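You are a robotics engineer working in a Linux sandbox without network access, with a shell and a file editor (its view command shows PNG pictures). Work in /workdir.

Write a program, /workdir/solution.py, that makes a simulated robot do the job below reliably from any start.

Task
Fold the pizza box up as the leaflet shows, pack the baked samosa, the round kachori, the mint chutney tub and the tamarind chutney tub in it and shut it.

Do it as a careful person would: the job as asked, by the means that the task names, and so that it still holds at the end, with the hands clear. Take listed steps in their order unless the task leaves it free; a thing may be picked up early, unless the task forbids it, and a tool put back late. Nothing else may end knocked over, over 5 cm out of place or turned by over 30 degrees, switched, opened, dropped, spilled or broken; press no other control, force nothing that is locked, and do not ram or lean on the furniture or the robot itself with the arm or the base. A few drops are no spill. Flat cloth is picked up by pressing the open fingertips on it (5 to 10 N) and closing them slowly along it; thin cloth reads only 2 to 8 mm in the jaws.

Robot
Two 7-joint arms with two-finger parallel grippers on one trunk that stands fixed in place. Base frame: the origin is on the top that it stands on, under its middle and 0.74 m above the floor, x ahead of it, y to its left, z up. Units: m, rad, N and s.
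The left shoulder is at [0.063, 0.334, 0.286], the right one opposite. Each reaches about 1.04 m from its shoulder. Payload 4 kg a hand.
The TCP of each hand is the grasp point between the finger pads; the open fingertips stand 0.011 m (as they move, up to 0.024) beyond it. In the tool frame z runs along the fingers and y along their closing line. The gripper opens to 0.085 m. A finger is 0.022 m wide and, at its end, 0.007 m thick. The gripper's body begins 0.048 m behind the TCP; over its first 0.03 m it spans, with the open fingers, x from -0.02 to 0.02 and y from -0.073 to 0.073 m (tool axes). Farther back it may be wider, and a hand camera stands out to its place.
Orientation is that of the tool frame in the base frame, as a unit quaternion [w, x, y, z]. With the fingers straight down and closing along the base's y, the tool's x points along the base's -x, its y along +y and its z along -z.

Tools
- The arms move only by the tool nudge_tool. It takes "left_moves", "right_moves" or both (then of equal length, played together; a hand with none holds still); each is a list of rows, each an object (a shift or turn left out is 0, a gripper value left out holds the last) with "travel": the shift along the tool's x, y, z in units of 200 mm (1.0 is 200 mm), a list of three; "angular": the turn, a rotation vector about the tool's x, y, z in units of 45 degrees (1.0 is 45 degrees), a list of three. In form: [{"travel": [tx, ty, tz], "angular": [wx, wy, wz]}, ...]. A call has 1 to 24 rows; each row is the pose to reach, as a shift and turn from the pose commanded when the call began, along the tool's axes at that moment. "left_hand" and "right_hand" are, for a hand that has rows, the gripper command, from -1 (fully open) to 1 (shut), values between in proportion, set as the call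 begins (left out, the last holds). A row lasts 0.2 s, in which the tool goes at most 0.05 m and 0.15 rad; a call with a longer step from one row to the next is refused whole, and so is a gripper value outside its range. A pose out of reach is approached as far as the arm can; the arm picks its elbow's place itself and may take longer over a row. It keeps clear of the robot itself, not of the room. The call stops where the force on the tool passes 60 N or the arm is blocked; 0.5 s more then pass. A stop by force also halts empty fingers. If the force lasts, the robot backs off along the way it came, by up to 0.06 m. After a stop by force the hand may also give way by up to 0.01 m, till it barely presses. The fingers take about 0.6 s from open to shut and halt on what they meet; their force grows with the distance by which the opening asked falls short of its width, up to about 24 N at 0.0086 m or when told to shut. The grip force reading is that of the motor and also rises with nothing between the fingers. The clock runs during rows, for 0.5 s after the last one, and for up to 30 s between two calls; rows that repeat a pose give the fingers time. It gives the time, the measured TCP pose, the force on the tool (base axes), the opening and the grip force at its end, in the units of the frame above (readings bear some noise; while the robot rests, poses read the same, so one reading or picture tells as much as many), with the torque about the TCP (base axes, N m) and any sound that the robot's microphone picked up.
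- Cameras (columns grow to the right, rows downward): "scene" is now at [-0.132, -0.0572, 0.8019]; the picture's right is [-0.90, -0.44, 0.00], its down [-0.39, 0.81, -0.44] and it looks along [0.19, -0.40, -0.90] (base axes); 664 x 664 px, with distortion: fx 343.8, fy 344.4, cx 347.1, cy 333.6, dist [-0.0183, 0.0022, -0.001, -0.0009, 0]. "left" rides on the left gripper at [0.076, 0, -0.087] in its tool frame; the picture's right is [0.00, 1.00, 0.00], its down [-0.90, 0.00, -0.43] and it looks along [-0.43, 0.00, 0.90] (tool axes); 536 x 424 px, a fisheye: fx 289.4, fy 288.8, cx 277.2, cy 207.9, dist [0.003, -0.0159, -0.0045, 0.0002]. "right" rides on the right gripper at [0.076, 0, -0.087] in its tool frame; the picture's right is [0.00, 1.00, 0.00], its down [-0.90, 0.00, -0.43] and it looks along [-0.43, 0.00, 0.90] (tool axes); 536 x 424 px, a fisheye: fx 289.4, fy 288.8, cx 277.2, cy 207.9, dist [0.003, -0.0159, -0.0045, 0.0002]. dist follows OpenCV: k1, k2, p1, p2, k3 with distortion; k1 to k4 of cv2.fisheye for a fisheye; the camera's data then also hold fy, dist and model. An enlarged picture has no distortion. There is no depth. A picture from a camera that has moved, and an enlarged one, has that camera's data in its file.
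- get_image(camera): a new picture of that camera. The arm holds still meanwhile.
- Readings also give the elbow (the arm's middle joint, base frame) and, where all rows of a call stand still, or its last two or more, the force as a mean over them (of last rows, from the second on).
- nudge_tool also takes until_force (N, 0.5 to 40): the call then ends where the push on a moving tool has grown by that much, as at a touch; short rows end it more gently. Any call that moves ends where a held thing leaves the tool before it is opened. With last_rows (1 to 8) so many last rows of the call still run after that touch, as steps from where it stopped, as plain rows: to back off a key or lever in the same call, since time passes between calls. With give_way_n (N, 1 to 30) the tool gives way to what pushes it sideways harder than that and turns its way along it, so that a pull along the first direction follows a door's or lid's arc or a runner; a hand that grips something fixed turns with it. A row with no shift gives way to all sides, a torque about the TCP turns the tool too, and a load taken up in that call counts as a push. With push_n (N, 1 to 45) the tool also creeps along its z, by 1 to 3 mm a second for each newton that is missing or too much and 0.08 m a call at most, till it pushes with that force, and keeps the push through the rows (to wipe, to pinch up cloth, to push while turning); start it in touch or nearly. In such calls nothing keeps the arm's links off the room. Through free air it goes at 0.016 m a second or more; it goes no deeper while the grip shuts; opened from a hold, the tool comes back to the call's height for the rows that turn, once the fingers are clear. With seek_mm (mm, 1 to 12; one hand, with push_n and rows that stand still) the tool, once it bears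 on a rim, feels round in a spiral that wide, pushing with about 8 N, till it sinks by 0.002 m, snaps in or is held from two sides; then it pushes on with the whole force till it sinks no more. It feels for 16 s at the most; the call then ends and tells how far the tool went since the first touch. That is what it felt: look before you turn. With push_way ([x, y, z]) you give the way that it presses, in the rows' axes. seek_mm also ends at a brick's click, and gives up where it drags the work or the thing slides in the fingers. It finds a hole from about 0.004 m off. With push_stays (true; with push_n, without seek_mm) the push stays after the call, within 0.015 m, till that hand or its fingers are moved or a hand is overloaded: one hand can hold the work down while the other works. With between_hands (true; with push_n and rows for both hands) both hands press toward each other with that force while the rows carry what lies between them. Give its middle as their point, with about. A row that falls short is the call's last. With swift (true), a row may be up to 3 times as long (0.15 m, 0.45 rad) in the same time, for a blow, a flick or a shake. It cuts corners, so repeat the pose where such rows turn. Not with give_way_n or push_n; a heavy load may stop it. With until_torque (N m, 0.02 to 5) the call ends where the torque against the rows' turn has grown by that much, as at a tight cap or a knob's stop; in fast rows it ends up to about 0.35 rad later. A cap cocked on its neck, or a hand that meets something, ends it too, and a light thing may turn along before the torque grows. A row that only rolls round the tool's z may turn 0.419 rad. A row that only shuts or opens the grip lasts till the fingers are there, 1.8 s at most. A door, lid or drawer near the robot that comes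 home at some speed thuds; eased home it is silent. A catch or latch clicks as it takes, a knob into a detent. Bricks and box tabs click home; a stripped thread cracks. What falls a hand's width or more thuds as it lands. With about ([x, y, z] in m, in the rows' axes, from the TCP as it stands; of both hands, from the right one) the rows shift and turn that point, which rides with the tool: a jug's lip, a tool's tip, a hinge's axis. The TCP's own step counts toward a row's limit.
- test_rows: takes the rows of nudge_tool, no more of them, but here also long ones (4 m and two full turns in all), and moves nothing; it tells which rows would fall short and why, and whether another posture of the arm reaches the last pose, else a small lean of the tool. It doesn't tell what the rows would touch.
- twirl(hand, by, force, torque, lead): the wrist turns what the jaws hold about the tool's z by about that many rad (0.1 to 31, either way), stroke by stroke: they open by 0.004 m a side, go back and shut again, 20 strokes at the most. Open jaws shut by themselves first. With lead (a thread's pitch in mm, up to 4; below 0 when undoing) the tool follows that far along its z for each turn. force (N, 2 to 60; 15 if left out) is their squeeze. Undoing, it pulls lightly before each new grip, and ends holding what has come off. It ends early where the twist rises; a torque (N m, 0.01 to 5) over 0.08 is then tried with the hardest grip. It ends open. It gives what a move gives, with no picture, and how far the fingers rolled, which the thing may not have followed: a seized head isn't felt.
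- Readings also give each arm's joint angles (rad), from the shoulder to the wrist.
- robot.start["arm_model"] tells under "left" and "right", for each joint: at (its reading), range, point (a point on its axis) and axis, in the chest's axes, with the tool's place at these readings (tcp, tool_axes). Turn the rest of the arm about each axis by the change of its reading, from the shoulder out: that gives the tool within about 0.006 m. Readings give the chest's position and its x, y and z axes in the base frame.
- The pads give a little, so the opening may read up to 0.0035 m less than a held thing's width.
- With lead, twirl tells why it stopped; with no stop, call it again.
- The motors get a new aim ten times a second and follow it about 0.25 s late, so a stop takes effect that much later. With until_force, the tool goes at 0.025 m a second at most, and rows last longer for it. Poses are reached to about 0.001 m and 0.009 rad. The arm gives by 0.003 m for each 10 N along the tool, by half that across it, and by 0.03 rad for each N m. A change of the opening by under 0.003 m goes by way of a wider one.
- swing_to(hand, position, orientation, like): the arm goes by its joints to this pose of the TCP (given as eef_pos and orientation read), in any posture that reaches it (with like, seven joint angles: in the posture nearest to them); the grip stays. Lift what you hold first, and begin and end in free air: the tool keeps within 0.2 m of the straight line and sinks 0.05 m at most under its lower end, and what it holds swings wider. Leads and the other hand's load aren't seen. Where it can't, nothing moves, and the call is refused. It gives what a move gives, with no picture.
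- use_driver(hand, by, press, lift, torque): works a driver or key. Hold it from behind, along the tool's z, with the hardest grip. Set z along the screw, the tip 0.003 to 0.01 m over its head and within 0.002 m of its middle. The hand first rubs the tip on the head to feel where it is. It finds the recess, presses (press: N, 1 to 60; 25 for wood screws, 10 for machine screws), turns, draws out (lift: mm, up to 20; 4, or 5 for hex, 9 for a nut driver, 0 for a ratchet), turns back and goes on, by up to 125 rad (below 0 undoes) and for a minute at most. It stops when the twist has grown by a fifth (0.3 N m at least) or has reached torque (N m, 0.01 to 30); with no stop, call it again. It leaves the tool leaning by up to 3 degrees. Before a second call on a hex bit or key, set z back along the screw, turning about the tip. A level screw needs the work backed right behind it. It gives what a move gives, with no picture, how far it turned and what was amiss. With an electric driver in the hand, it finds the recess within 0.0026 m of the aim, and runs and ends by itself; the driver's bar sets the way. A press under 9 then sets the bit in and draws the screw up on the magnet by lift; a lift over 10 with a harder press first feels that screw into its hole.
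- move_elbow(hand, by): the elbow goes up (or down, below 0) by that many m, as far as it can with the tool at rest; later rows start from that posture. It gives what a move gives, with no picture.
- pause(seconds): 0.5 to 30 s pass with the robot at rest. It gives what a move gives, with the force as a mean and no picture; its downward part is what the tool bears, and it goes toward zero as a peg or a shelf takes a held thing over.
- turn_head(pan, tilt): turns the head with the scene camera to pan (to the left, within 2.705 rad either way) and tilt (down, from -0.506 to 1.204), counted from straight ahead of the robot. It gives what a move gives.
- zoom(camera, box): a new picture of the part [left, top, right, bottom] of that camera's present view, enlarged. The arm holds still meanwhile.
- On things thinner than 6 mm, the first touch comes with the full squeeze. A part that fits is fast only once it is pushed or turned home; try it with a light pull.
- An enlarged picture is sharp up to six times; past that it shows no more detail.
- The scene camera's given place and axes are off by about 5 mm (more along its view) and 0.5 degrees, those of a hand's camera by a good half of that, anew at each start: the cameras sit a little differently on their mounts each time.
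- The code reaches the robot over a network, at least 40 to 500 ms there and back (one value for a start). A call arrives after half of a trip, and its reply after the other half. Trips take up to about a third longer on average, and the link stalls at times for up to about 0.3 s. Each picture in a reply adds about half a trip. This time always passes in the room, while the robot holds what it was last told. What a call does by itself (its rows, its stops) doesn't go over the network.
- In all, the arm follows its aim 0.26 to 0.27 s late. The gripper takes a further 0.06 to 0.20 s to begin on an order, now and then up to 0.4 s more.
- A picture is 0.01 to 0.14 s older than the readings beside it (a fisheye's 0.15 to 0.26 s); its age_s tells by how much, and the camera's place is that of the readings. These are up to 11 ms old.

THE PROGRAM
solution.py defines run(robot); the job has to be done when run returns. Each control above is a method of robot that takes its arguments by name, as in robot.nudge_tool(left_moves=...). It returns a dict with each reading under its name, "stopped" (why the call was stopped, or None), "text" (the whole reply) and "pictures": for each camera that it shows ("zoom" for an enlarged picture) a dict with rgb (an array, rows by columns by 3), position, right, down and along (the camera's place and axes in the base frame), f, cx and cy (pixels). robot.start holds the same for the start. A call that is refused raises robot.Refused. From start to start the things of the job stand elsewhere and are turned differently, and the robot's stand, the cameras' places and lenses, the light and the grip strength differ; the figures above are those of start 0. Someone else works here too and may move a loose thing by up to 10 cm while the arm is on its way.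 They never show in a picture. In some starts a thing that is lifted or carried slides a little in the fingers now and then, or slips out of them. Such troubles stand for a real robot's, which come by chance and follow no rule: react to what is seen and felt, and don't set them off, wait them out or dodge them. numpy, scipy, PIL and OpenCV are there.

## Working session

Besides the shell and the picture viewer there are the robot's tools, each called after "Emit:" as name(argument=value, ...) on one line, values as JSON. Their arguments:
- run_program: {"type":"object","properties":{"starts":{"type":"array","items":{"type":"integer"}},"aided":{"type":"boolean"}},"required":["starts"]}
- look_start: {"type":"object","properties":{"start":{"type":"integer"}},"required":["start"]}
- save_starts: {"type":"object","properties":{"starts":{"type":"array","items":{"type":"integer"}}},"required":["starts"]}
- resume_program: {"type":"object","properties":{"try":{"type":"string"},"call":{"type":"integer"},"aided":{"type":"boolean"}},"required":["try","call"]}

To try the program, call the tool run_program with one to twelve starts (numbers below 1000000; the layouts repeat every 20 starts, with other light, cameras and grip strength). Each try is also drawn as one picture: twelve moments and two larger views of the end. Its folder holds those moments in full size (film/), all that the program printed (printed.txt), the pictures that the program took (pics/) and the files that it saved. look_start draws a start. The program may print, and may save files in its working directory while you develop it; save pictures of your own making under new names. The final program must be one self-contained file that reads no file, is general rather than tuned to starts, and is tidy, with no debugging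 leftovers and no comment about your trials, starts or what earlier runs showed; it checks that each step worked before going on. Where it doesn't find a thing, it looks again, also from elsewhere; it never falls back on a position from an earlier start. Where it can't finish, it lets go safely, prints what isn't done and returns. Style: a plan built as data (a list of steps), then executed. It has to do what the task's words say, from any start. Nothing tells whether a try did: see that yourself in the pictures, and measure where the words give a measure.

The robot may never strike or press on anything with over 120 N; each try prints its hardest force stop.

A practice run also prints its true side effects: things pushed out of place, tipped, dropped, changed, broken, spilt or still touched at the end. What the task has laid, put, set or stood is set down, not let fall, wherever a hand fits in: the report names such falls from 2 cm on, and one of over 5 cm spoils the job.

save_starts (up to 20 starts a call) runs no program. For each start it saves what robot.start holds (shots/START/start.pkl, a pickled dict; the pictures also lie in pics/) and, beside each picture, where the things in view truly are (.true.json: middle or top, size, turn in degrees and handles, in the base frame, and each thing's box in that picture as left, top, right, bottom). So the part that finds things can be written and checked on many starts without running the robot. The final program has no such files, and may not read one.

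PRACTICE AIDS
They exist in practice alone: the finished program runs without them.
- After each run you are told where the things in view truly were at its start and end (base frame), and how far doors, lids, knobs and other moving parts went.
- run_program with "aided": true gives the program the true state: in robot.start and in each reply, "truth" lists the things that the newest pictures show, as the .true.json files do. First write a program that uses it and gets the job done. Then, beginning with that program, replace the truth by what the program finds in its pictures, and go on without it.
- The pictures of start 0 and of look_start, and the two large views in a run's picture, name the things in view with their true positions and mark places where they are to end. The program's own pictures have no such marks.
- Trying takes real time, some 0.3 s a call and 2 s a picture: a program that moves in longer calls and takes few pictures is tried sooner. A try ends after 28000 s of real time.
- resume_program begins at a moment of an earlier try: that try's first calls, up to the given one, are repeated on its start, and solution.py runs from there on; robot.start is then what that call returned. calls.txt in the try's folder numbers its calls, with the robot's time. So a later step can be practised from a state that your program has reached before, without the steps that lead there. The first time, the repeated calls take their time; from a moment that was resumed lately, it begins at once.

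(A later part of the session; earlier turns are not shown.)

```bash
cd /workdir; cat dev/src/00_head.py dev/src/10_arm.py
```

```text
"""Fold a flat pizza box as its leaflet shows, pack four snacks in it and shut it.

Lengths are in metres, forces in newtons, and angles in degrees unless a name says otherwise.
"""
import itertools
from collections import namedtuple

import cv2
import numpy as np
from numpy.linalg import inv, norm
from scipy import ndimage
from scipy.optimize import least_squares
from scipy.spatial import cKDTree
from scipy.spatial.transform import Rotation

HANDS = ("left", "right")
OTHER = {"left": "right", "right": "left"}


class Failed(Exception):
    """A step could not be done."""


# ---------------------------------------------------------------- poses

def frame(rotation=np.eye(3), origin=(0, 0, 0)):
    pose = np.eye(4)
    pose[:3, :3], pose[:3, 3] = rotation, origin
    return pose


def shift(x=0.0, y=0.0, z=0.0):
    return frame(origin=(x, y, z))


def sin(angle):
    return np.sin(np.radians(angle))


def cos(angle):
    return np.cos(np.radians(angle))


def rx(a):
    return frame([[1, 0, 0], [0, cos(a), -sin(a)], [0, sin(a), cos(a)]])


def ry(a):
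    return frame([[cos(a), 0, sin(a)], [0, 1, 0], [-sin(a), 0, cos(a)]])


def rz(a):
    return frame([[cos(a), -sin(a), 0], [sin(a), cos(a), 0], [0, 0, 1]])


def turn_of(vector):
    return Rotation.from_rotvec(vector).as_matrix()


def vector_of(rotation):
    return Rotation.from_matrix(rotation).as_rotvec()


def place(pose, points):
    return np.asarray(points, float) @ pose[:3, :3].T + pose[:3, 3]


def heading(pose):
    return np.degrees(np.arctan2(pose[1, 0], pose[0, 0]))


def wrap(angle):
    return (angle + 180) % 360 - 180


def unit(vectors):
    return vectors / np.maximum(norm(vectors, axis=-1, keepdims=True), 1e-9)


DOWN = frame(np.diag([-1.0, 1.0, -1.0]))


def lean_and_yaw(pose):
    """Split a tool's orientation into its lean off the vertical (a rotation vector) and its yaw."""
    along = pose[:3, 2]
    lean = unit(np.cross([0, 0, -1.0], along)) * np.arccos(np.clip(-along[2], -1, 1))
    return lean, heading(turn_of(-lean) @ pose[:3, :3] @ DOWN[:3, :3])


def line(start, goal, stride=0.046, turns=0):
    """Poses from start (left out) to goal, a row apart; turns adds whole turns of yaw."""
    (lean0, yaw0), (lean1, yaw1) = lean_and_yaw(start), lean_and_yaw(goal)
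    spin = wrap(yaw1 - yaw0) + 360 * turns
    travel = goal[:3, 3] - start[:3, 3]
    count = int(np.ceil(max(norm(travel) / stride, (norm(lean1 - lean0) + abs(np.radians(spin))) / 0.14, 0.5)))
    return [frame(turn_of(lean0 + s * (lean1 - lean0)), start[:3, 3] + s * travel) @ rz(yaw0 + s * spin) @ DOWN
            for s in np.arange(1, count + 1) / count]


def through(start, poses, stride=0.046):
    rows = [start]
    for pose in poses:
        rows += line(rows[-1], pose, stride)
    return rows[1:]


def raised(pose, by):
    return shift(z=by) @ pose


# ---------------------------------------------------------------- the arms

OPEN = 0.085                     # widest opening of the jaws
PAD_HALF, PAD_THICK = 0.011, 0.0075
STIFFNESS = 1900.0               # N/m with which a fingertip resists being pushed off its aim
TRUNK = np.array([(-0.03 - 0.07 * z, 0, z, 0.055) for z in np.arange(0.03, 0.9, 0.05)])


def tip_length(width):
    """How far the fingertips stand beyond the TCP at this opening."""
    return np.sqrt(0.059 ** 2 - (width / 2 - 0.005) ** 2) - 0.0348


def hand_balls(width):
    """The hand as balls (x, y, z, radius) in the tool frame. The first four are the pads."""
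    tip, half = tip_length(width), width / 2
    pairs = [(0, half + 0.004, tip - 0.011, 0.010), (0, half + 0.007, tip - 0.028, 0.012),
             (0, half + 0.008, tip - 0.050, 0.017), (0, half + 0.026, tip - 0.052, 0.015),
             (0, 0.045 + half / 2.6, tip - 0.076, 0.016), (0, 0.020, -0.068, 0.023),
             (0, 0.050, -0.085, 0.018), (0.045, 0.025, -0.165, 0.030)]
    singles = [(0, 0, -0.100, 0.040), (0.076, 0, -0.095, 0.021), (0.050, 0, -0.115, 0.020),
               (0, 0, -0.135, 0.041), (0, 0, -0.175, 0.043), (0, 0, -0.22, 0.045), (0, 0, -0.265, 0.050)]
    return np.array([(x, s * y, z, r) for x, y, z, r in pairs for s in (1, -1)] + singles)


def gaps(balls, others):
    """Least gap between every set of balls (n, a, 4) and every other one (m, b, 4), as (n, m)."""
    a, b = balls.reshape(-1, 4).astype(np.float32), others.reshape(-1, 4).astype(np.float32)
    square = (a[:, :3] ** 2).sum(1)[:, None] + (b[:, :3] ** 2).sum(1) - 2 * a[:, :3] @ b[:, :3].T
    gap = np.sqrt(np.maximum(square, 0)) - a[:, 3:] - b[:, 3]
    return gap.reshape(len(balls), -1, len(b)).min(1).reshape(len(balls), len(others), -1).min(2)


class Arm:
    """Kinematics and bulk of one arm. All methods work on whole arrays of postures or poses."""

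    def __init__(self, model, chest):
        self.at, self.limits = np.array(model["at"]), np.array(model["range"])
        self.points = place(chest, model["point"])
        self.axes = unit(np.array(model["axis"]) @ chest[:3, :3].T)
        self.tool = chest @ frame(np.array(model["tool_axes"]).T, model["tcp"])
        self.shoulder = np.r_[self.points[0, :2], self.points[1, 2]]
        self.upper, self.fore = norm(self.points[3] - self.points[1]), norm(self.points[5] - self.points[3])
        self.hand = norm(self.tool[:3, 3] - self.points[5])
        self.stub = np.array([np.r_[self.shoulder - (0, 0, drop), radius]
                              for drop, radius in ((0, 0.062), (0.05, 0.052), (0.09, 0.05))])

    def forward(self, joints):
        """Tool poses, joint points and joint axes for postures (n, 7)."""
        pose = np.tile(np.eye(4), (len(joints), 1, 1))
        points, axes = np.empty((2, len(joints), 7, 3))
        for i, (point, axis) in enumerate(zip(self.points, self.axes)):
            points[:, i], axes[:, i] = pose[:, :3, :3] @ point + pose[:, :3, 3], pose[:, :3, :3] @ axis
            cross, angle = np.cross(np.eye(3), axis), (joints[:, i] - self.at[i])[:, None, None]
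            step = np.tile(np.eye(4), (len(joints), 1, 1))
            step[:, :3, :3] += np.sin(angle) * cross + (1 - np.cos(angle)) * cross @ cross
            step[:, :3, 3] = point - step[:, :3, :3] @ point
            pose = pose @ step
        return pose @ self.tool, points, axes

    def follow(self, joints, paths):
        """Predict the least joint motion along paths (n, k, 4, 4): postures, elbows and the misses."""
        joints = np.tile(joints, (len(paths), 1))
        postures, elbows, misses = [], [], []
        for goal in paths.swapaxes(0, 1):
            for last in (False, False, False, True):
                pose, points, axes = self.forward(joints)
                error = np.c_[goal[:, :3, 3] - pose[:, :3, 3],
                              np.cross(pose[:, :3, :3], goal[:, :3, :3], axis=1).sum(2) / 2]
                if not last:
                    columns = np.concatenate([np.cross(axes, pose[:, None, :3, 3] - points), axes], 2)
                    gain = np.linalg.solve(columns.swapaxes(1, 2) @ columns + 1e-4 * np.eye(6), error[..., None])
                    joints = np.clip(joints + np.clip((columns @ gain)[..., 0], -0.25, 0.25), *self.limits.T)
            postures.append(joints)
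            elbows.append(points[:, 3])
            misses.append(norm(error * (1, 1, 1, 0.2, 0.2, 0.2), axis=1))
        return np.stack(postures, 1), np.stack(elbows, 1), np.stack(misses, 1)

    def elbow_up(self, poses):
        """The highest elbow for each tool pose, and how much reach is to spare there."""
        reach = poses[..., :3, 3] - self.hand * poses[..., :3, 2] - self.shoulder
        length, along = norm(reach, axis=-1, keepdims=True), unit(reach)
        foot = np.clip((length ** 2 + self.upper ** 2 - self.fore ** 2) / (2 * length), -self.upper, self.upper)
        elbow = foot * along + np.sqrt(self.upper ** 2 - foot ** 2) * unit((0, 0, 1) - along * along[..., 2:])
        nearest = np.sqrt(self.upper ** 2 + self.fore ** 2 + 2 * self.upper * self.fore * np.cos(self.limits[3, 1]))
        bend = np.arccos(np.clip((unit(reach - elbow) * poses[..., :3, 2]).sum(-1), -1, 1))
        spare = np.minimum.reduce([length[..., 0] - nearest, self.upper + self.fore - 0.01 - length[..., 0],
                                   0.1 * (self.limits[5, 1] - bend), norm(reach[..., :2], axis=-1) - 0.15])
        return self.shoulder + elbow, spare

    def balls(self, poses, elbows, width):
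        """The hand, forearm and upper arm as balls (..., b, 4)."""
        hand = hand_balls(width)
        wrists = poses[..., :3, 3] - self.hand * poses[..., :3, 2]
        centres = [hand[:, :3] @ poses[..., :3, :3].swapaxes(-1, -2) + poses[..., None, :3, 3]]
        for start, end, count in ((wrists, elbows, 6), (elbows, self.shoulder, 7)):
            centres.append(start[..., None, :] + (np.arange(count) / count)[:, None] * (end - start)[..., None, :])
        centres = np.concatenate(centres, -2)
        radii = np.r_[hand[:, 3], 0.055, 0.048, 0.045, 0.045, 0.048, 0.055, 0.062, 0.055, [0.05] * 5]
        return np.concatenate([centres, np.broadcast_to(radii[:, None], centres.shape[:-1] + (1,))], -1)


class Rig:
    """The robot behind poses in the base frame. It keeps track of where each hand was told to be."""

    def __init__(self, robot):
        self.robot, self.reading = robot, robot.start
        chest = frame(np.array(robot.start["chest axes"]).T, robot.start["chest position"])
        self.arms = {hand: Arm(robot.start["arm_model"][hand], chest) for hand in HANDS}
        self.aim = {hand: self.pose(hand) for hand in HANDS}
        self.width = {hand: OPEN for hand in HANDS}
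        self.heard = ""

    def pose(self, hand):
        w, x, y, z = self.reading[hand + "_orientation"]
        return frame(Rotation.from_quat([x, y, z, w]).as_matrix(), self.reading[hand + "_eef_pos"])

    def force(self, hand):
        return np.array(self.reading[hand + "_ft_force"])

    def opening(self, hand):
        return self.reading[hand + "_grip_width"]

    def joints(self, hand):
        return np.array(self.reading[hand + "_joint angles"])

    def balls(self, hand):
        elbow = self.arms[hand].forward(self.joints(hand)[None])[1][0, 3]
        return self.arms[hand].balls(self.pose(hand), elbow, self.width[hand])

    def call(self, tool, **arguments):
        self.reading = getattr(self.robot, tool)(**arguments)
        self.heard += "".join(text for text in self.reading["text"].splitlines() if "click" in text)
        return self.reading["stopped"]

    def move(self, hand, poses, width=None, stride=0.046, **options):
        """Go through the poses; returns why the hand stopped early, or None."""
        rows = through(self.aim[hand], poses, stride)
        if width is not None:
            self.width[hand] = width
            options[hand + "_hand"] = float(np.clip(1 - 2 * width / OPEN, -1, 1))
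        for part in np.array_split(np.array(rows), (len(rows) + 23) // 24):
            steps = inv(self.aim[hand]) @ part
            options[hand + "_moves"] = [
                dict(travel=(step[:3, 3] / 0.2).tolist(), angular=(vector_of(step[:3, :3]) / (np.pi / 4)).tolist())
                for step in steps]
            stopped = self.call("nudge_tool", **options)
            options.pop(hand + "_hand", None)
            here = self.pose(hand)
            if stopped and "row's line" in stopped:
                fine = np.array(through(self.aim[hand], part, 0.0002))
                self.aim[hand] = fine[np.argmin(norm(fine[:, :3, 3] - here[:3, 3], axis=1))]
            elif stopped or "out of reach" in self.reading["text"]:
                self.aim[hand] = here
                stopped = stopped or "out of reach"
            else:
                self.aim[hand] = part[-1]
            if stopped:
                return stopped
        return None

    def go(self, hand, poses, width=None, stride=0.046):
        """A move that has to arrive."""
        stopped = self.move(hand, poses, width, stride)
        if stopped:
            raise Failed(f"the {hand} hand did not arrive: {stopped}")

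    def touch(self, hand, goal, force):
        """Feel towards the goal; tells whether something was met. The aim runs ahead of the hand."""
        ahead = shift(*0.008 * unit(goal[:3, 3] - self.aim[hand][:3, 3])) @ goal
        stopped = self.move(hand, [ahead], stride=0.0035, until_force=force)
        if stopped and "as was asked" not in stopped:
            raise Failed(f"the {hand} hand did not arrive: {stopped}")
        return bool(stopped)

    def picture(self, camera):
        return self.robot.get_image(camera=camera)["pictures"][camera]
```

```bash
cd /workdir; cat dev/src/20_box.py dev/src/50_plan.py
```

```text
# ---------------------------------------------------------------- the box
# The box's frame lies on the counter under the floor's middle, with y towards the lid. A panel's
# frame lies in the middle of its crease, with x out to its free edge and z out of its inner face.

CARD = 0.003
Panel = namedtuple("Panel", "parent crease outline")


def mirrored(*corners):
    return np.array(list(corners) + [(x, -y) for x, y in reversed(corners)])


def make_panels():
    ear = np.array([(0, -0.023), (0.058, -0.023), (0.058, 0.012), (0.042, 0.023), (0, 0.023)])
    wing = np.array([(0, -0.084), (0.0424, -0.068), (0.0424, 0.037), (0.036, 0.053), (0.026, 0.067), (0, 0.085)])
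    panels = {
        "floor": Panel(None, shift(z=CARD / 2), mirrored((-0.0915, 0.0965), (0.0915, 0.0965))),
        "front wall": Panel("floor", shift(y=-0.0965) @ rz(-90), mirrored((0, 0.0915), (0.051, 0.0915))),
        "wall top": Panel("front wall", shift(0.051), mirrored((0, 0.088), (0.0067, 0.088))),
        "inner wall": Panel("wall top", shift(0.0067), mirrored((0, 0.088), (0.046, 0.0855))),
        "back wall": Panel("floor", shift(y=0.0965) @ rz(90), mirrored((0, 0.0915), (0.0512, 0.0915))),
        "lid": Panel("back wall", shift(0.0512), mirrored((0, 0.087), (0.1826, 0.087))),
        "flap": Panel("lid", shift(0.1826), mirrored((0, 0.0826), (0.043, 0.0706))),
    }
    for name, s in (("right", 1), ("left", -1)):
        side = name + " side"
        panels[side] = Panel("floor", shift(s * 0.0915) @ rz(90 - s * 90), mirrored((0, 0.0935), (0.050, 0.0935)))
        for end, e in (("front", -s), ("back", s)):
            panels[f"{name} {end} ear"] = Panel(side, shift(0.025, e * 0.0935) @ rz(e * 90), ear * (1, -e))
        panels[name + " wing"] = Panel("lid", shift(0.0913, -s * 0.087) @ rz(-s * 90), wing * (1, -s))
    return panels


PANELS = make_panels()


def length_of(name):
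    return PANELS[name].outline[:, 0].max()


class Box:
    """Where the box lies and how far each panel is folded."""

    def __init__(self, pose, angles=()):
        self.pose, self.angles = pose, {**dict.fromkeys(PANELS, 0.0), **dict(angles)}

    def folded(self, angles):
        return Box(self.pose, {**self.angles, **angles})

    def panels(self):
        poses = {None: self.pose}
        for name, panel in PANELS.items():
            poses[name] = poses[panel.parent] @ panel.crease @ ry(-self.angles[name])
        return {name: poses[name] for name in PANELS}

    def crease(self, name):
        """The panel's frame as it would be if it were not folded."""
        return self.panels()[name] @ ry(self.angles[name])

    def distance(self, points, skip=()):
        nearest = np.full(points.shape[:-1], np.inf)
        for name, pose in self.panels().items():
            if name not in skip:
                local, outline = place(inv(pose), points), PANELS[name].outline
                beyond = local[..., :2] - np.clip(local[..., :2], outline.min(0), outline.max(0))
                nearest = np.minimum(nearest, np.sqrt((beyond ** 2).sum(-1) + local[..., 2] ** 2) - CARD / 2)
        return nearest


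# ---------------------------------------------------------------- choosing hands and routes

Way = namedtuple("Way", "cost style poses")          # one way for a hand to do its part of a step
Choice = namedtuple("Choice", "score hand way balls")
Stance = namedtuple("Stance", "pose joints balls")
ROOMY = 0.03                                         # a gap beyond which more room is of no use


def ways(path, styles):
    """The ways along path(*style) for all combinations of styles, each a dict of value: cost."""
    return [Way(sum(options[value] for options, value in zip(styles, style)), style, np.array(path(*style)))
            for style in itertools.product(*styles)]


class Planner:
    """Finds which hand does what, and collision-free routes there."""

    def __init__(self, rig, scene):
        self.rig, self.scene = rig, scene

    def room(self, hand, balls, skip=(), box=None):
        """Least gap of each posture (..., b, 4) from all but the other arm; pads may touch the work."""
        centres, radii = balls[..., :3], balls[..., 3]
        gap = self.scene.distance(centres, skip) - radii
        work = np.minimum((box or self.scene.box).distance(centres, skip), centres[..., 2]) - radii
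        gap[..., 4:] = np.minimum(gap, work + 0.012)[..., 4:]
        fixed = np.r_[TRUNK, self.rig.arms[OTHER[hand]].stub]
        own = self.rig.arms[hand].stub
        gap[..., :-2] = np.minimum(gap[..., :-2], gaps(balls[..., :-2, :].reshape(-1, 1, 4), fixed[None])
                                   .reshape(gap[..., :-2].shape))
        gap[..., :-10] = np.minimum(gap[..., :-10], gaps(balls[..., :-10, :].reshape(-1, 1, 4), own[None])
                                    .reshape(gap[..., :-10].shape))
        return gap.min(-1)

    def rank(self, hand, options, width, skip=(), box=None, keep=40):
        """The best of the ways that this hand can reach with room to spare."""
        arm, poses = self.rig.arms[hand], np.array([way.poses for way in options])
        elbows, spare = arm.elbow_up(poses)
        reached = np.flatnonzero(spare.min(1) > 0.005)
        if not len(reached):
            return []
        balls = arm.balls(poses[reached], elbows[reached], width)
        room = self.room(hand, balls, skip, box).min(1)
        choices = [Choice(min(gap, ROOMY) + min(spare[i].min(), ROOMY) / 2 - options[i].cost, hand, options[i], body)
                   for i, gap, body in zip(reached, room, balls) if gap > 0.006]
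        return sorted(choices, key=lambda choice: -choice.score)[:keep]

    def pairs(self, work, width, holds, skip=(), box=None):
        """(score, worker's choice, holder's choice) for all that go together, the best first."""
        found = []
        for hand in HANDS:
            workers = self.rank(hand, work, width, skip, box, keep=24)
            holders = workers and self.rank(OTHER[hand], holds, 0.0, box=box, keep=300)
            if holders:
                bodies = np.array([choice.balls[-1] for choice in holders])
                for worker in workers:
                    apart = gaps(worker.balls, bodies).min(0)
                    scores = np.minimum(apart, ROOMY) + [choice.score for choice in holders]
                    found += [(worker.score + scores[i], worker, holders[i])
                              for i in np.argsort(-np.where(apart > 0.012, scores, -1))[:2] if apart[i] > 0.012]
        return sorted(found, key=lambda pair: -pair[0])

    def stance(self, hand):
        return Stance(self.rig.aim[hand], self.rig.joints(hand), self.rig.balls(hand))

    def route(self, hand, stance, poses, width, other, load=0.0):
        """Rows from a stance to poses[0] after which the other poses can follow, and the last stance.

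        load is how far something held hangs below the TCP. Without such rows the result is None.
        """
        arm, start, goal = self.rig.arms[hand], stance.pose, poses[0]
        tail, routes = through(goal, poses[1:], 0.1), []
        for height, bow in ((0, 0), (0.16, 0), (0.16, 0.12), (0.30, 0), (0.30, 0.12), (0.40, 0)):
            top = [raised(pose, max(0, height - pose[2, 3])) for pose in (start, goal)]
            for turns in (0, -np.sign(wrap(lean_and_yaw(goal)[1] - lean_and_yaw(start)[1]))):
                across = line(*top, 0.036 if bow else 0.046, turns)
                arch = bow * np.sin(np.linspace(0, np.pi, len(across) + 1))[1:]
                routes.append((line(start, top[0]) if top[0][2, 3] > start[2, 3] else [])
                              + [shift(out) @ pose for out, pose in zip(arch, across)]
                              + (line(top[1], goal) if top[1][2, 3] > goal[2, 3] else []))
        longest = max(map(len, routes))
        paths = np.array([rows + [goal] * (longest - len(rows)) + tail for rows in routes])
        joints, elbows, misses = arm.follow(stance.joints, paths)
        balls = arm.balls(paths, elbows, width)
        moving = balls[:, :longest]
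        pads = moving[:, :, :4, :3] - (0, 0, load)
        near = np.minimum(self.scene.box.distance(pads), self.scene.distance(pads)) - (0.03 if load else 0.012)
        gap = np.minimum(self.room(hand, moving), near.min(-1) + 0.01)
        apart = gaps(balls.reshape(-1, *balls.shape[2:]), other[None]).reshape(len(routes), -1)
        gap = np.minimum(gap - np.minimum(gap[:, :1] - 0.012, 0), apart[:, :longest]).min(1)
        slack = (arm.limits[:, 1] - np.abs(joints))[..., [0, 2, 4, 6]].min(2)
        good = ((misses.max(1) < 0.004) & (gap > 0.008) & (apart.min(1) > 0.004)
                & (slack[:, longest - 1:].min(1) > 0.15) & (np.abs(np.diff(joints, axis=1)).max((1, 2)) < 0.5))
        if not good.any():
            return None
        merit = np.minimum(gap, ROOMY) + 0.02 * np.minimum(slack.min(1), 0.5) - [0.0004 * len(rows) for rows in routes]
        best = np.argmax(np.where(good, merit, -np.inf))
        return routes[best], Stance(poses[-1], joints[best, -1], balls[best, -1])

    def parkings(self, hand, stance, other):
        """Routes to places high up on the hand's own side."""
        side = 1 if hand == "left" else -1
        for x, y in ((0.42, 0.30), (0.38, 0.55), (0.25, 0.72), (0.50, 0.12)):
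            for yaw in (0, 90 * side, -90 * side):
                pose = shift(x, side * y, 0.32) @ rz(yaw) @ DOWN
                found = self.route(hand, stance, [pose], self.rig.width[hand], other)
                if found:
                    yield found
                    break

    def approach(self, hand, poses, width, load=0.0):
        """Moves (hand, rows) that bring a hand to poses[0], with the other making way if it has to."""
        own, other = self.stance(hand), self.stance(OTHER[hand])
        for rows, aside in itertools.chain([(None, other)], self.parkings(OTHER[hand], other, own.balls)):
            found = self.route(hand, own, poses, width, aside.balls, load)
            if found:
                yield [(OTHER[hand], rows)] * bool(rows) + [(hand, found[0])], found[1], aside
```

```bash
cd /workdir; cat dev/src/60_job.py dev/aid.py dev/truescene.py dev/e6.py dev/x.sh dev/fake.py
```

```text
# ---------------------------------------------------------------- the hands at work

HOLD_FORCE = 44.0                # with which the holding hand presses the box on the counter


def back_face(crease, u, z, width, lean, stoop, flip):
    """The tool with the back of one finger facing a crease, its lowest corner u out and z up from it."""
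    return (crease @ shift(u, 0, z) @ rx(lean) @ ry(-stoop)
            @ shift(width / 2 + PAD_THICK, PAD_HALF * np.sign(lean), tip_length(width)) @ rz(90 * flip) @ DOWN)


def poker(spot, lean, stoop, flip):
    """The shut tool with its narrow side facing along -x of the spot and its lowest corner on the spot."""
    return (spot @ rx(lean) @ ry(-stoop) @ shift(PAD_HALF, PAD_THICK * np.sign(lean), tip_length(0))
            @ rz(90 + 90 * flip) @ DOWN)


def hold_ways(box, spots):
    """Ways to press shut fingers on these spots (x, y): cost of the box's floor."""
    def path(spot, azimuth, tilt):
        pose = (box.pose @ shift(*spot, CARD) @ rz(azimuth) @ ry(tilt) @ DOWN
                @ shift(PAD_HALF, 0, -tip_length(0)))
        return [raised(pose, 0.075), raised(pose, 0.012), pose]
    return ways(path, [spots, dict.fromkeys(range(0, 360, 30), 0), {15: 0, 27: 0.001, 37: 0.003, 46: 0.005, 55: 0.009}])


LEANS = {0: 0, 12: 0.004, -12: 0.004, 24: 0.012, -24: 0.012}
STOOPS = {0: 0, 9: 0.007, 18: 0.022}
FRONT_STRIP = ("front wall", "wall top", "inner wall")
BEHIND_FRONT = {(x, y): 0.04 * abs(x) for x in (-0.04, 0, 0.04) for y in (0, 0.025, 0.05)}
FLIPS = {1: 0, -1: 0}


class Job:
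    """The steps of the job. Each one checks its own result and raises Failed if it went wrong."""

    def __init__(self, robot):
        self.rig = Rig(robot)
        self.scene = Scene(self.rig)
        self.planner = Planner(self.rig, self.scene)
        self.holder, self.way_off = None, []

    @property
    def box(self):
        return self.scene.box

    def travel(self, moves, widths):
        for hand, rows in moves:
            self.rig.go(hand, rows, widths.get(hand), stride=0.05)

    def lift_elbow(self, hand):
        best = self.rig.arms[hand].elbow_up(self.rig.pose(hand))[0]
        if best[2] - self.rig.reading[hand + "_elbow"][2] > 0.02:
            self.rig.call("move_elbow", hand=hand, by=float(best[2] - self.rig.reading[hand + "_elbow"][2]))

    def let_go(self):
        if self.holder:
            hand, self.holder = self.holder, None
            self.rig.go(hand, self.way_off, stride=0.04)
            self.lift_elbow(hand)

    def press(self, hand, poses):
        """Land the holding hand on the floor of the box and press straight down."""
        rig = self.rig
        rig.go(hand, [poses[1], raised(poses[2], 0), raised(poses[2], -0.012)], stride=0.025)
        self.holder, self.way_off, force = hand, [rig.aim[hand], poses[2], poses[1], poses[0]], rig.force(hand)
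        if force[2] < 3:
            raise Failed("the box's floor was not felt")
        sideways = force[:2] * HOLD_FORCE / max(force[2], 10) / STIFFNESS
        rig.go(hand, [shift(*sideways, (force[2] - HOLD_FORCE) / STIFFNESS) @ rig.aim[hand]], stride=0.005)

    def team_up(self, path, styles, width, spots, skip=()):
        """One hand holds the box down and the other goes to the start of a path. Returns it and its style."""
        planner, work = self.planner, ways(path, styles)
        if self.holder:
            hand, other = OTHER[self.holder], planner.stance(self.holder)
            tip = place(inv(self.box.pose) @ other.pose, (0, 0, tip_length(0)))[:2]
            if min(norm(tip - spot) + 5 * cost for spot, cost in spots.items()) < 0.03:
                for choice in planner.rank(hand, work, width, skip, keep=8):
                    if choice.score > 0.03 and gaps(choice.balls, other.balls[None]).min() > 0.015:
                        found = planner.route(hand, planner.stance(hand), choice.way.poses, width, other.balls)
                        if found:
                            self.travel([(hand, found[0])], {hand: width})
                            return hand, choice.way.style
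        self.let_go()
        for _, worker, holder in planner.pairs(work, width, hold_ways(self.box, spots), skip)[:16]:
            for moves, holding, aside in itertools.islice(planner.approach(holder.hand, holder.way.poses, 0.0), 2):
                found = planner.route(worker.hand, aside, worker.way.poses, width, holding.balls)
                if found:
                    self.travel(moves, {holder.hand: 0.0})
                    self.press(holder.hand, holder.way.poses)
                    self.travel([(worker.hand, found[0])], {worker.hand: width})
                    return worker.hand, worker.way.style
        raise Failed("the hands have no room for this")

    def lift_edge(self, hand, finger, reach, lean, scrub):
        """Lift a panel that lies flat to 65 degrees. finger(u, z) is the tool u out and z up from its crease.

        Friction on the edge lifts it at first, by the angle scrub. The panel then springs back to a
        little above the counter, and the fingertip takes it again, now from below its edge.
        """
        rig, down = self.rig, -0.003
        outward = unit(finger(1, 0)[:3, 3] - finger(0, 0)[:3, 3])
        rig.go(hand, [finger(reach + 0.009, 0.004)] + [finger(reach + 0.009, down)] * 2, stride=0.03)
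        down += np.clip((rig.force(hand)[2] - 6) / STIFFNESS, -0.002, 0.0005)
        for further in (0.0, 0.005, 0.010):
            rig.go(hand, [finger(reach - 0.8 * lean - further, down)], stride=0.006)
            if rig.force(hand) @ outward - 0.6 * max(rig.force(hand)[2], 0) > 2.5:
                break
        else:
            raise Failed("the panel's edge was not felt")
        edge = reach + (rig.pose(hand) - finger(reach, 0))[:3, 3] @ outward
        self.note("caught", hand, edge, down)

        def arc(inward, sink, angles):
            return [finger((edge - inward) * cos(a), max((edge - inward) * sin(a) - sink, down)) for a in angles]

        rig.go(hand, arc(lean, 0.002, scrub * np.array([0, 0.2, 0.45, 0.7, 1, 1, 0.65]))
               + [finger(edge + 0.004, 0.3 * reach * sin(scrub)), finger(edge + 0.005, down)])
        self.note("scrubbed", hand)
        rig.go(hand, [finger(edge, down)] + arc(0.7 * lean, 0.0045, (0, 8, 14, 21)) + arc(0.5 * lean, 0.0045, (30, 41, 53, 65)))
        self.note("lifted", hand)
        if rig.force(hand) @ outward < 0.08 / reach:
            rig.go(hand, [raised(rig.aim[hand], 0.05)])
            raise Failed("its edge slipped off the finger")

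    def fold_side(self, name):
        """Raise a side wall and press it right over, so that it springs back to about upright."""
        rig, reach = self.rig, length_of(name)

        def finger(style, u, z):
            return poker(self.box.crease(name) @ shift(u, style[0], z), *style[1:])

        def on_arc(style, angle, radius=0.041):
            return finger(style, radius * cos(angle) + 0.0015 * sin(angle), radius * sin(angle) - 0.0015 * cos(angle))

        def path(*style):
            return [finger(style, reach + 0.01, 0.08), finger(style, reach + 0.01, 0), on_arc(style, 90),
                    on_arc(style, 175), raised(on_arc(style, 90), 0.05)]

        along = {0: 0, 0.03: 0.006, -0.03: 0.006, 0.06: 0.015, -0.06: 0.015}
        away = -np.sign(PANELS[name].crease[0, 3])
        spots = {(away * x, y): 0.3 * abs(y) for x in (0.01, 0.04) for y in (-0.06, -0.03, 0, 0.03, 0.06)}
        ears = [name.replace("side", end + " ear") for end in ("front", "back")]
        hand, style = self.team_up(path, [along, LEANS, STOOPS, FLIPS], 0.0, spots, [name] + ears)
        self.lift_edge(hand, lambda u, z: finger(style, u, z), reach, 0.009, 28)
        rig.go(hand, [on_arc(style, a) for a in (78, 92, 106, 120, 134, 148, 160, 172, 172)])
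        self.note("crushed", hand)
        rig.go(hand, [on_arc(style, a) for a in range(158, 60, -13)] + [finger(style, 0.03, 0.1)])
        self.box.angles.update({name: 82.0, ears[0]: -35.0, ears[1]: -35.0})
        self.note("released", hand)

    def fold_ear(self, name):
        """Sweep an ear round against its side wall, so that it springs back to about square."""
        rig = self.rig

        def finger(style, angle, rise=0.0):
            azimuth, tilt, yaw = style
            normal = place(self.box.crease(name) @ ry(-angle), (0, 0, 1)) - place(self.box.crease(name), (0, 0, 0))
            turn = frame(self.box.pose[:3, :3]) @ rz(azimuth) @ ry(tilt) @ rz(yaw - azimuth) @ DOWN
            thick = PAD_HALF * abs(normal @ turn[:3, 0]) + 0.011 * abs(normal @ turn[:3, 1]) + CARD / 2
            spot = place(self.box.crease(name) @ ry(-angle), (0.036, PANELS[name].outline[-1, 1], -thick))
            return shift(*spot) @ shift(z=rise) @ turn @ shift(z=0.012 - tip_length(0))

        def path(*style):
            return [finger(style, -68, 0.05), finger(style, -68), finger(style, 30), finger(style, 110),
                    finger(style, 180), finger(style, 70, 0.05)]

        end = 1 if "front" in name else -1
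        spots = {(x, end * y): 0 for x in (-0.04, 0, 0.04) for y in (0, 0.035, 0.07)}
        styles = [dict.fromkeys(range(0, 360, 45), 0), {0: 0, 12: 0.004, 24: 0.012}, dict.fromkeys(range(0, 360, 90), 0)]
        hand, style = self.team_up(path, styles, 0.0, spots, [name])
        rig.go(hand, [finger(style, a) for a in (-68, -40, -10, 20, 45, 70, 95, 120, 140, 160, 175, 182, 182)], stride=0.03)
        self.note("swept", hand)
        rig.go(hand, [finger(style, a) for a in (165, 145, 125, 105, 85, 65)] + [finger(style, 65, 0.05)], stride=0.03)
        self.box.angles[name] = 85.0
        self.note("released", hand)

    def raise_front(self):
        """Stand the front wall up, with the inner wall straight on top of it."""
        reach = 0.1037

        def finger(style, u, z):
            return poker(self.box.crease("front wall") @ shift(u, style[0], z), *style[1:])

        def path(*style):
            return [finger(style, reach + 0.01, 0.08), finger(style, reach + 0.01, 0), finger(style, 0.07, 0.07),
                    finger(style, 0, 0.09), finger(style, 0.08, 0.11)]

        hand, style = self.team_up(path, [{0: 0}, LEANS, STOOPS, FLIPS], 0.0, BEHIND_FRONT, FRONT_STRIP)
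        self.lift_edge(hand, lambda u, z: finger(style, u, z), reach, 0.0055, 20)
        self.rig.go(hand, [finger(style, 0.092 * cos(a), 0.092 * sin(a)) for a in (75, 85, 92, 98)])
        self.note("up", hand)
        self.rig.go(hand, [finger(style, 0.094 * cos(a), 0.094 * sin(a)) for a in (85, 70, 55, 42)]
                    + [finger(style, 0.1, 0.065), finger(style, 0.1, 0.11)])
        self.box.angles["front wall"] = 45.0
        self.note("released", hand)

    def roll_front(self):
        """Roll the inner wall over the front wall and pinch both till the tabs click into the floor."""
        rig, width = self.rig, 0.036

        def finger(style, u, z):
            return back_face(self.box.crease("front wall") @ shift(y=style[0]), u, z, width, style[1], 0, style[2])

        def path(*style):
            return [finger(style, 0.105, 0.11), finger(style, 0.105, 0.045), finger(style, 0, 0.09),
                    finger(style, -0.038, 0.05), finger(style, -0.03, 0.02), finger(style, -0.03, 0.09)]

        hand, style = self.team_up(path, [{0: 0}, LEANS, FLIPS], width, BEHIND_FRONT, FRONT_STRIP)
        rig.go(hand, [finger(style, 0.105, 0.045)] + [finger(style, 0.104 * cos(a) + 0.008, 0.104 * sin(a) - 0.016)
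                                                      for a in (40, 50, 60, 70, 80, 90)], stride=0.025)
        self.note("up", hand)
        rig.go(hand, [finger(style, -0.004 - r * sin(a), 0.054 + r * cos(a))
                      for a, r in ((5, 0.035), (25, 0.035), (45, 0.035), (65, 0.034), (90, 0.033))])
        self.note("over", hand)
        rig.go(hand, [finger(style, -0.037, 0.04), finger(style, -0.035, 0.025)], stride=0.008)
        self.note("down", hand)
        middle = finger(style, -0.0035 - width / 2 - PAD_THICK + 0.007, 0.022)
        middle = finger(style, -0.0035 - width / 2 - PAD_THICK, 0.022)
        rig.go(hand, [middle] * 4, width=0.0, stride=0.004)
        self.note("pinched", hand)
        rig.go(hand, [middle] * 3, width=0.03)
        self.note("opened", hand)
        rig.go(hand, [raised(middle, 0.07)])
        self.box.angles.update({"front wall": 90.0, "wall top": 90.0, "inner wall": 90.0})
        self.note("released", hand)


# ---------------------------------------------------------------- development only
import time
np.set_printoptions(precision=4, suppress=True, linewidth=220)
SHORT = {"left lid wing": "left wing", "right lid wing": "right wing", "lid flap": "flap"}
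TRUTH = {}


def absorb(reply):
    for thing in reply.get("truth") or []:
        TRUTH[thing["name"]] = thing


def true_box():
    b = TRUTH["pizza box"]
    return Box(shift(*b["centre"][:2]) @ rz(b["yaw"]),
               {SHORT.get(n[10:], n[10:]): t["now"] for n, t in TRUTH.items() if n.startswith("pizza box ") and "now" in t})


def brief(name):
    return "".join(word[0] for word in name.split())


def note(self, tag, hand=None, *extra):
    if hand:
        absorb(self.rig.robot.get_image(camera=hand))
    b, t = true_box(), TRUTH["pizza box"]
    text = " ".join(f"{brief(n)}={a:.0f}" for n, a in b.angles.items() if abs(a) > 1.5)
    off = inv(self.box.pose) @ b.pose
    line_ = f"{self.rig.reading['time_s']:.0f}s {tag}: {text} | off {off[:2,3]*1000} {heading(off):.1f} tilt {t['tilt']}"
    if hand:
        line_ += f" F {(self.box.pose[:3,:3].T @ self.rig.force(hand)).round(1)} H {self.rig.force(OTHER[hand])[2]} w {self.rig.opening(hand)}"
    print(line_, *[np.round(e, 4) for e in extra], self.rig.heard)
    self.rig.heard = ""


Job.note = note
_team = Job.team_up


def team(self, *a, **k):
    t0 = time.process_time()
    r = _team(self, *a, **k)
    p = inv(self.box.pose) @ self.rig.pose(self.holder)
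    print("  team", r, "holder", place(p, (0, 0, 0.024)).round(3), (-p[:3, 2]).round(2), "cpu %.1f" % (time.process_time() - t0))
    return r


Job.team_up = team
_call = Rig.call
COUNT = [0]


def call(self, tool, **k):
    t0 = time.time()
    r = _call(self, tool, **k)
    hand = k.get("hand") or ("left" if "left_moves" in k else "right")
    B = true_box().pose if "pizza box" in TRUTH else np.eye(4)
    p = inv(B) @ self.pose(hand)
    with open("log.txt", "a") as f:
        print(f"{self.reading['time_s']:.1f} rt{time.time()-t0:.1f} {tool[:5]} {hand[0]} n{len(k.get(hand+'_moves',[]))} {k.get('until_force','')}",
              "tip", (1000 * place(p, (0, 0, tip_length(self.opening(hand))))).round(1), "F", (B[:3, :3].T @ self.force(hand)).round(1),
              "O", (B[:3, :3].T @ self.force(OTHER[hand])).round(1), "w", self.opening(hand), (r or "")[:70], file=f)
    return r


Rig.call = call

ARM_MODEL = {'left': {'at': [0.47909, 0.54873, 1.05086, 1.37811, -0.47194, 1.47952, -2.59391], 'range': [[-3.05433, 3.05433], [-2.19911, 2.19911], [-3.05433, 3.05433], [0.03491, 2.53073], [-3.05433, 3.05433], [-2.04204, 2.04204], [-3.05433, 3.05433]], 'point': [[0.06, 0.33, -0.1283], [0.0625, 0.3348, 0.0], [0.1628, 0.2899, 0.1795], [0.2629, 0.2343, 0.3562], [0.4429, 0.3373, 0.3343], [0.5331, 0.3921, 0.3247], [0.5332, 0.3919, 0.1572]], 'axis': [[0.0, 0.0, -1.0], [0.4609, 0.8875, 0.0], [0.4628, -0.2404, 0.8532], [-0.4282, 0.7822, 0.4526], [0.8504, 0.5182, -0.0909], [-0.5203, 0.854, -0.0002], [0.0004, 0.0, -1.0]], 'slides': [False, False, False, False, False, False, False], 'tcp': [0.5333, 0.3919, 0.0152], 'tool_axes': [[-1.0, 0.0004, -0.0004], [0.0004, 1.0, 0.0], [0.0004, 0.0, -1.0]]}, 'right': {'at': [0.74613, 0.37001, -0.05742, 1.53135, 0.02147, 1.24058, 2.3349], 'range': [[-3.05433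, 3.05433], [-2.19911, 2.19911], [-3.05433, 3.05433], [0.03491, 2.53073], [-3.05433, 3.05433], [-2.04204, 2.04204], [-3.05433, 3.05433]], 'point': [[0.06, -0.33, -0.1283], [0.0636, -0.3339, 0.0], [0.1238, -0.287, 0.1962], [0.1751, -0.2309, 0.3925], [0.307, -0.0841, 0.3251], [0.3762, -0.0116, 0.2908], [0.3761, -0.0114, 0.1233]], 'axis': [[0.0, 0.0, 1.0], [-0.6788, 0.7343, 0.0], [-0.2655, -0.2454, -0.9323], [-0.7169, 0.6969, 0.0207], [-0.6546, -0.6831, 0.324], [-0.7219, 0.692, 0.0003], [0.0001, -0.0004, 1.0]], 'slides': [False, False, False, False, False, False, False], 'tcp': [0.3761, -0.0114, -0.0188], 'tool_axes': [[-1.0, 0.0002, 0.0001], [0.0002, 1.0, 0.0004], [-0.0001, 0.0004, -1.0]]}}
_init = Rig.__init__


def init(self, robot):
    if "arm_model" not in robot.start:
        robot.start["arm_model"] = ARM_MODEL
        print("resumed")
    _init(self, robot)
    self.width = {hand: min(OPEN, self.opening(hand)) for hand in HANDS}


Rig.__init__ = init


class Scene:
    def __init__(self, rig):
        absorb(rig.robot.start)
        for cam in ("scene", "left", "right"):
            if len(TRUTH) < 99: absorb(rig.robot.get_image(camera=cam))
        self.box = true_box()
        pts = [t["centre"] for n, t in TRUTH.items() if not n.startswith("pizza box") and "centre" in t and t["size"][0] < 0.1]
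        self.pts = np.array(pts + [(9, 9, 9)])

    def distance(self, points, skip=()):
        return norm(points[..., None, :] - self.pts, axis=-1).min(-1) - 0.033


def run(robot):
    job = Job(robot)
    def do(f, *a):
        f(*a)
        job.scene.box = true_box()
    try:
        do(job.fold_side, "left side")
        for n in ("right back ear", "left back ear", "right front ear"):
            do(job.fold_ear, n)
    except Failed as e:
        print("FAILED", e)
    job.let_go()
    job.note("end", "right")
#!/bin/bash
# dev/x.sh files... : experiment build
cd /workdir; cat dev/src/[0-6]*.py "$@" > solution.py; python3 -m py_compile solution.py
# kinematic stand-in for the robot: checks code paths and planning without the simulator
import pickle, json, glob, sys
import numpy as np
class Fake:
    class Refused(Exception): pass
    def __init__(s, S, start):
        s.S=S; s.start=pickle.load(open(f'/workdir/shots/{start}/start.pkl','rb')); s.r=dict(s.start); s.rows=0
        s.truth=[t for f in glob.glob(f'/workdir/shots/{start}/pics/*.true.json') for t in json.load(open(f))['things']]
        s.start['truth']=s.truth; s.rig=S['Rig'](s); s.aim=dict(s.rig.aim); s.q={h:s.rig.joints(h) for h in S['HANDS']}
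        for h in s.q: s.set(h,s.aim[h])
        s.start=dict(s.r,truth=s.truth)
    def set(s,h,P):
        S=s.S;arm=s.rig.arms[h]
        q,e,m=arm.follow(s.q[h],np.array([[P,P]]));s.q[h]=q[0,-1];s.aim[h]=P
        if m[0,-1]>0.006: print('   fake: miss',h,m[0,-1].round(3),s.q[h].round(2))
        x,y,z,w=S['Rotation'].from_matrix(P[:3,:3]).as_quat()
        s.r.update({h+'_eef_pos':list(P[:3,3]),h+'_orientation':[w,x,y,z],h+'_joint angles':list(s.q[h]),h+'_elbow':list(e[0,-1])})
    def nudge_tool(s,**k):
        S=s.S;stopped=None
        for h in S['HANDS']:
            rows=k.get(h+'_moves')
            if not rows: continue
            assert len(rows)<=24
            A=s.aim[h];last=A
            if 'until_force' in k: rows=rows[:max(1,int(len(rows)*0.55))];stopped="changed by as much as was asked; row's line"
            for r in rows:
                P=A@S['frame'](S['turn_of'](np.array(r['angular'])*np.pi/4),np.array(r['travel'])*0.2)
                D=np.linalg.inv(last)@P
                assert np.linalg.norm(D[:3,3])<=0.0501 and np.linalg.norm(S['vector_of'](D[:3,:3]))<=0.1501,(D,)
                s.set(h,P);last=P;s.r['time_s']+=0.2
            F=s.force(h);s.r[h+'_ft_force']=list(F)
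        s.r['time_s']+=0.8
        return dict(s.r,stopped=stopped,text='')
    def force(s,h): return np.zeros(3)
    def move_elbow(s,hand,by):
        arm=s.rig.arms[hand];P=s.aim[hand];q=s.q[hand]
        for i in range(60):
            pose,pts,ax=arm.forward(q[None]);J=np.concatenate([np.cross(ax[0],pose[0,:3,3]-pts[0]),ax[0]],1).T
            n=np.linalg.svd(J)[2][-1];dz=np.cross(ax[0,:3],pts[0,3]-pts[0,:3])[:,2]@n[:3]
            q=arm.follow(q+np.clip(dz*3,-0.05,0.05)*n,np.array([[P]]))[0][0,0]
        s.q[hand]=q;s.set(hand,P);s.r['time_s']+=2
        return dict(s.r,stopped=None,text='')
    def pause(s,seconds): return dict(s.r,stopped=None,text='')
    def get_image(s,camera): return dict(truth=s.truth,pictures={camera:s.start['pictures'][camera]})
if __name__=='__main__':
    S={};exec(open('/workdir/solution.py').read().replace('< 1.8','< -9').replace('job.scene.box = true_box()','pass'),S)
    S['Job'].note=lambda *a:None
    for st in sys.argv[1:]:
        S['TRUTH'].clear();f=Fake(S,st);print('start',st)
        try: S['run'](f)
        except S['Failed'] as e: print('FAILED',e)
        print('time',f.r['time_s'])
```

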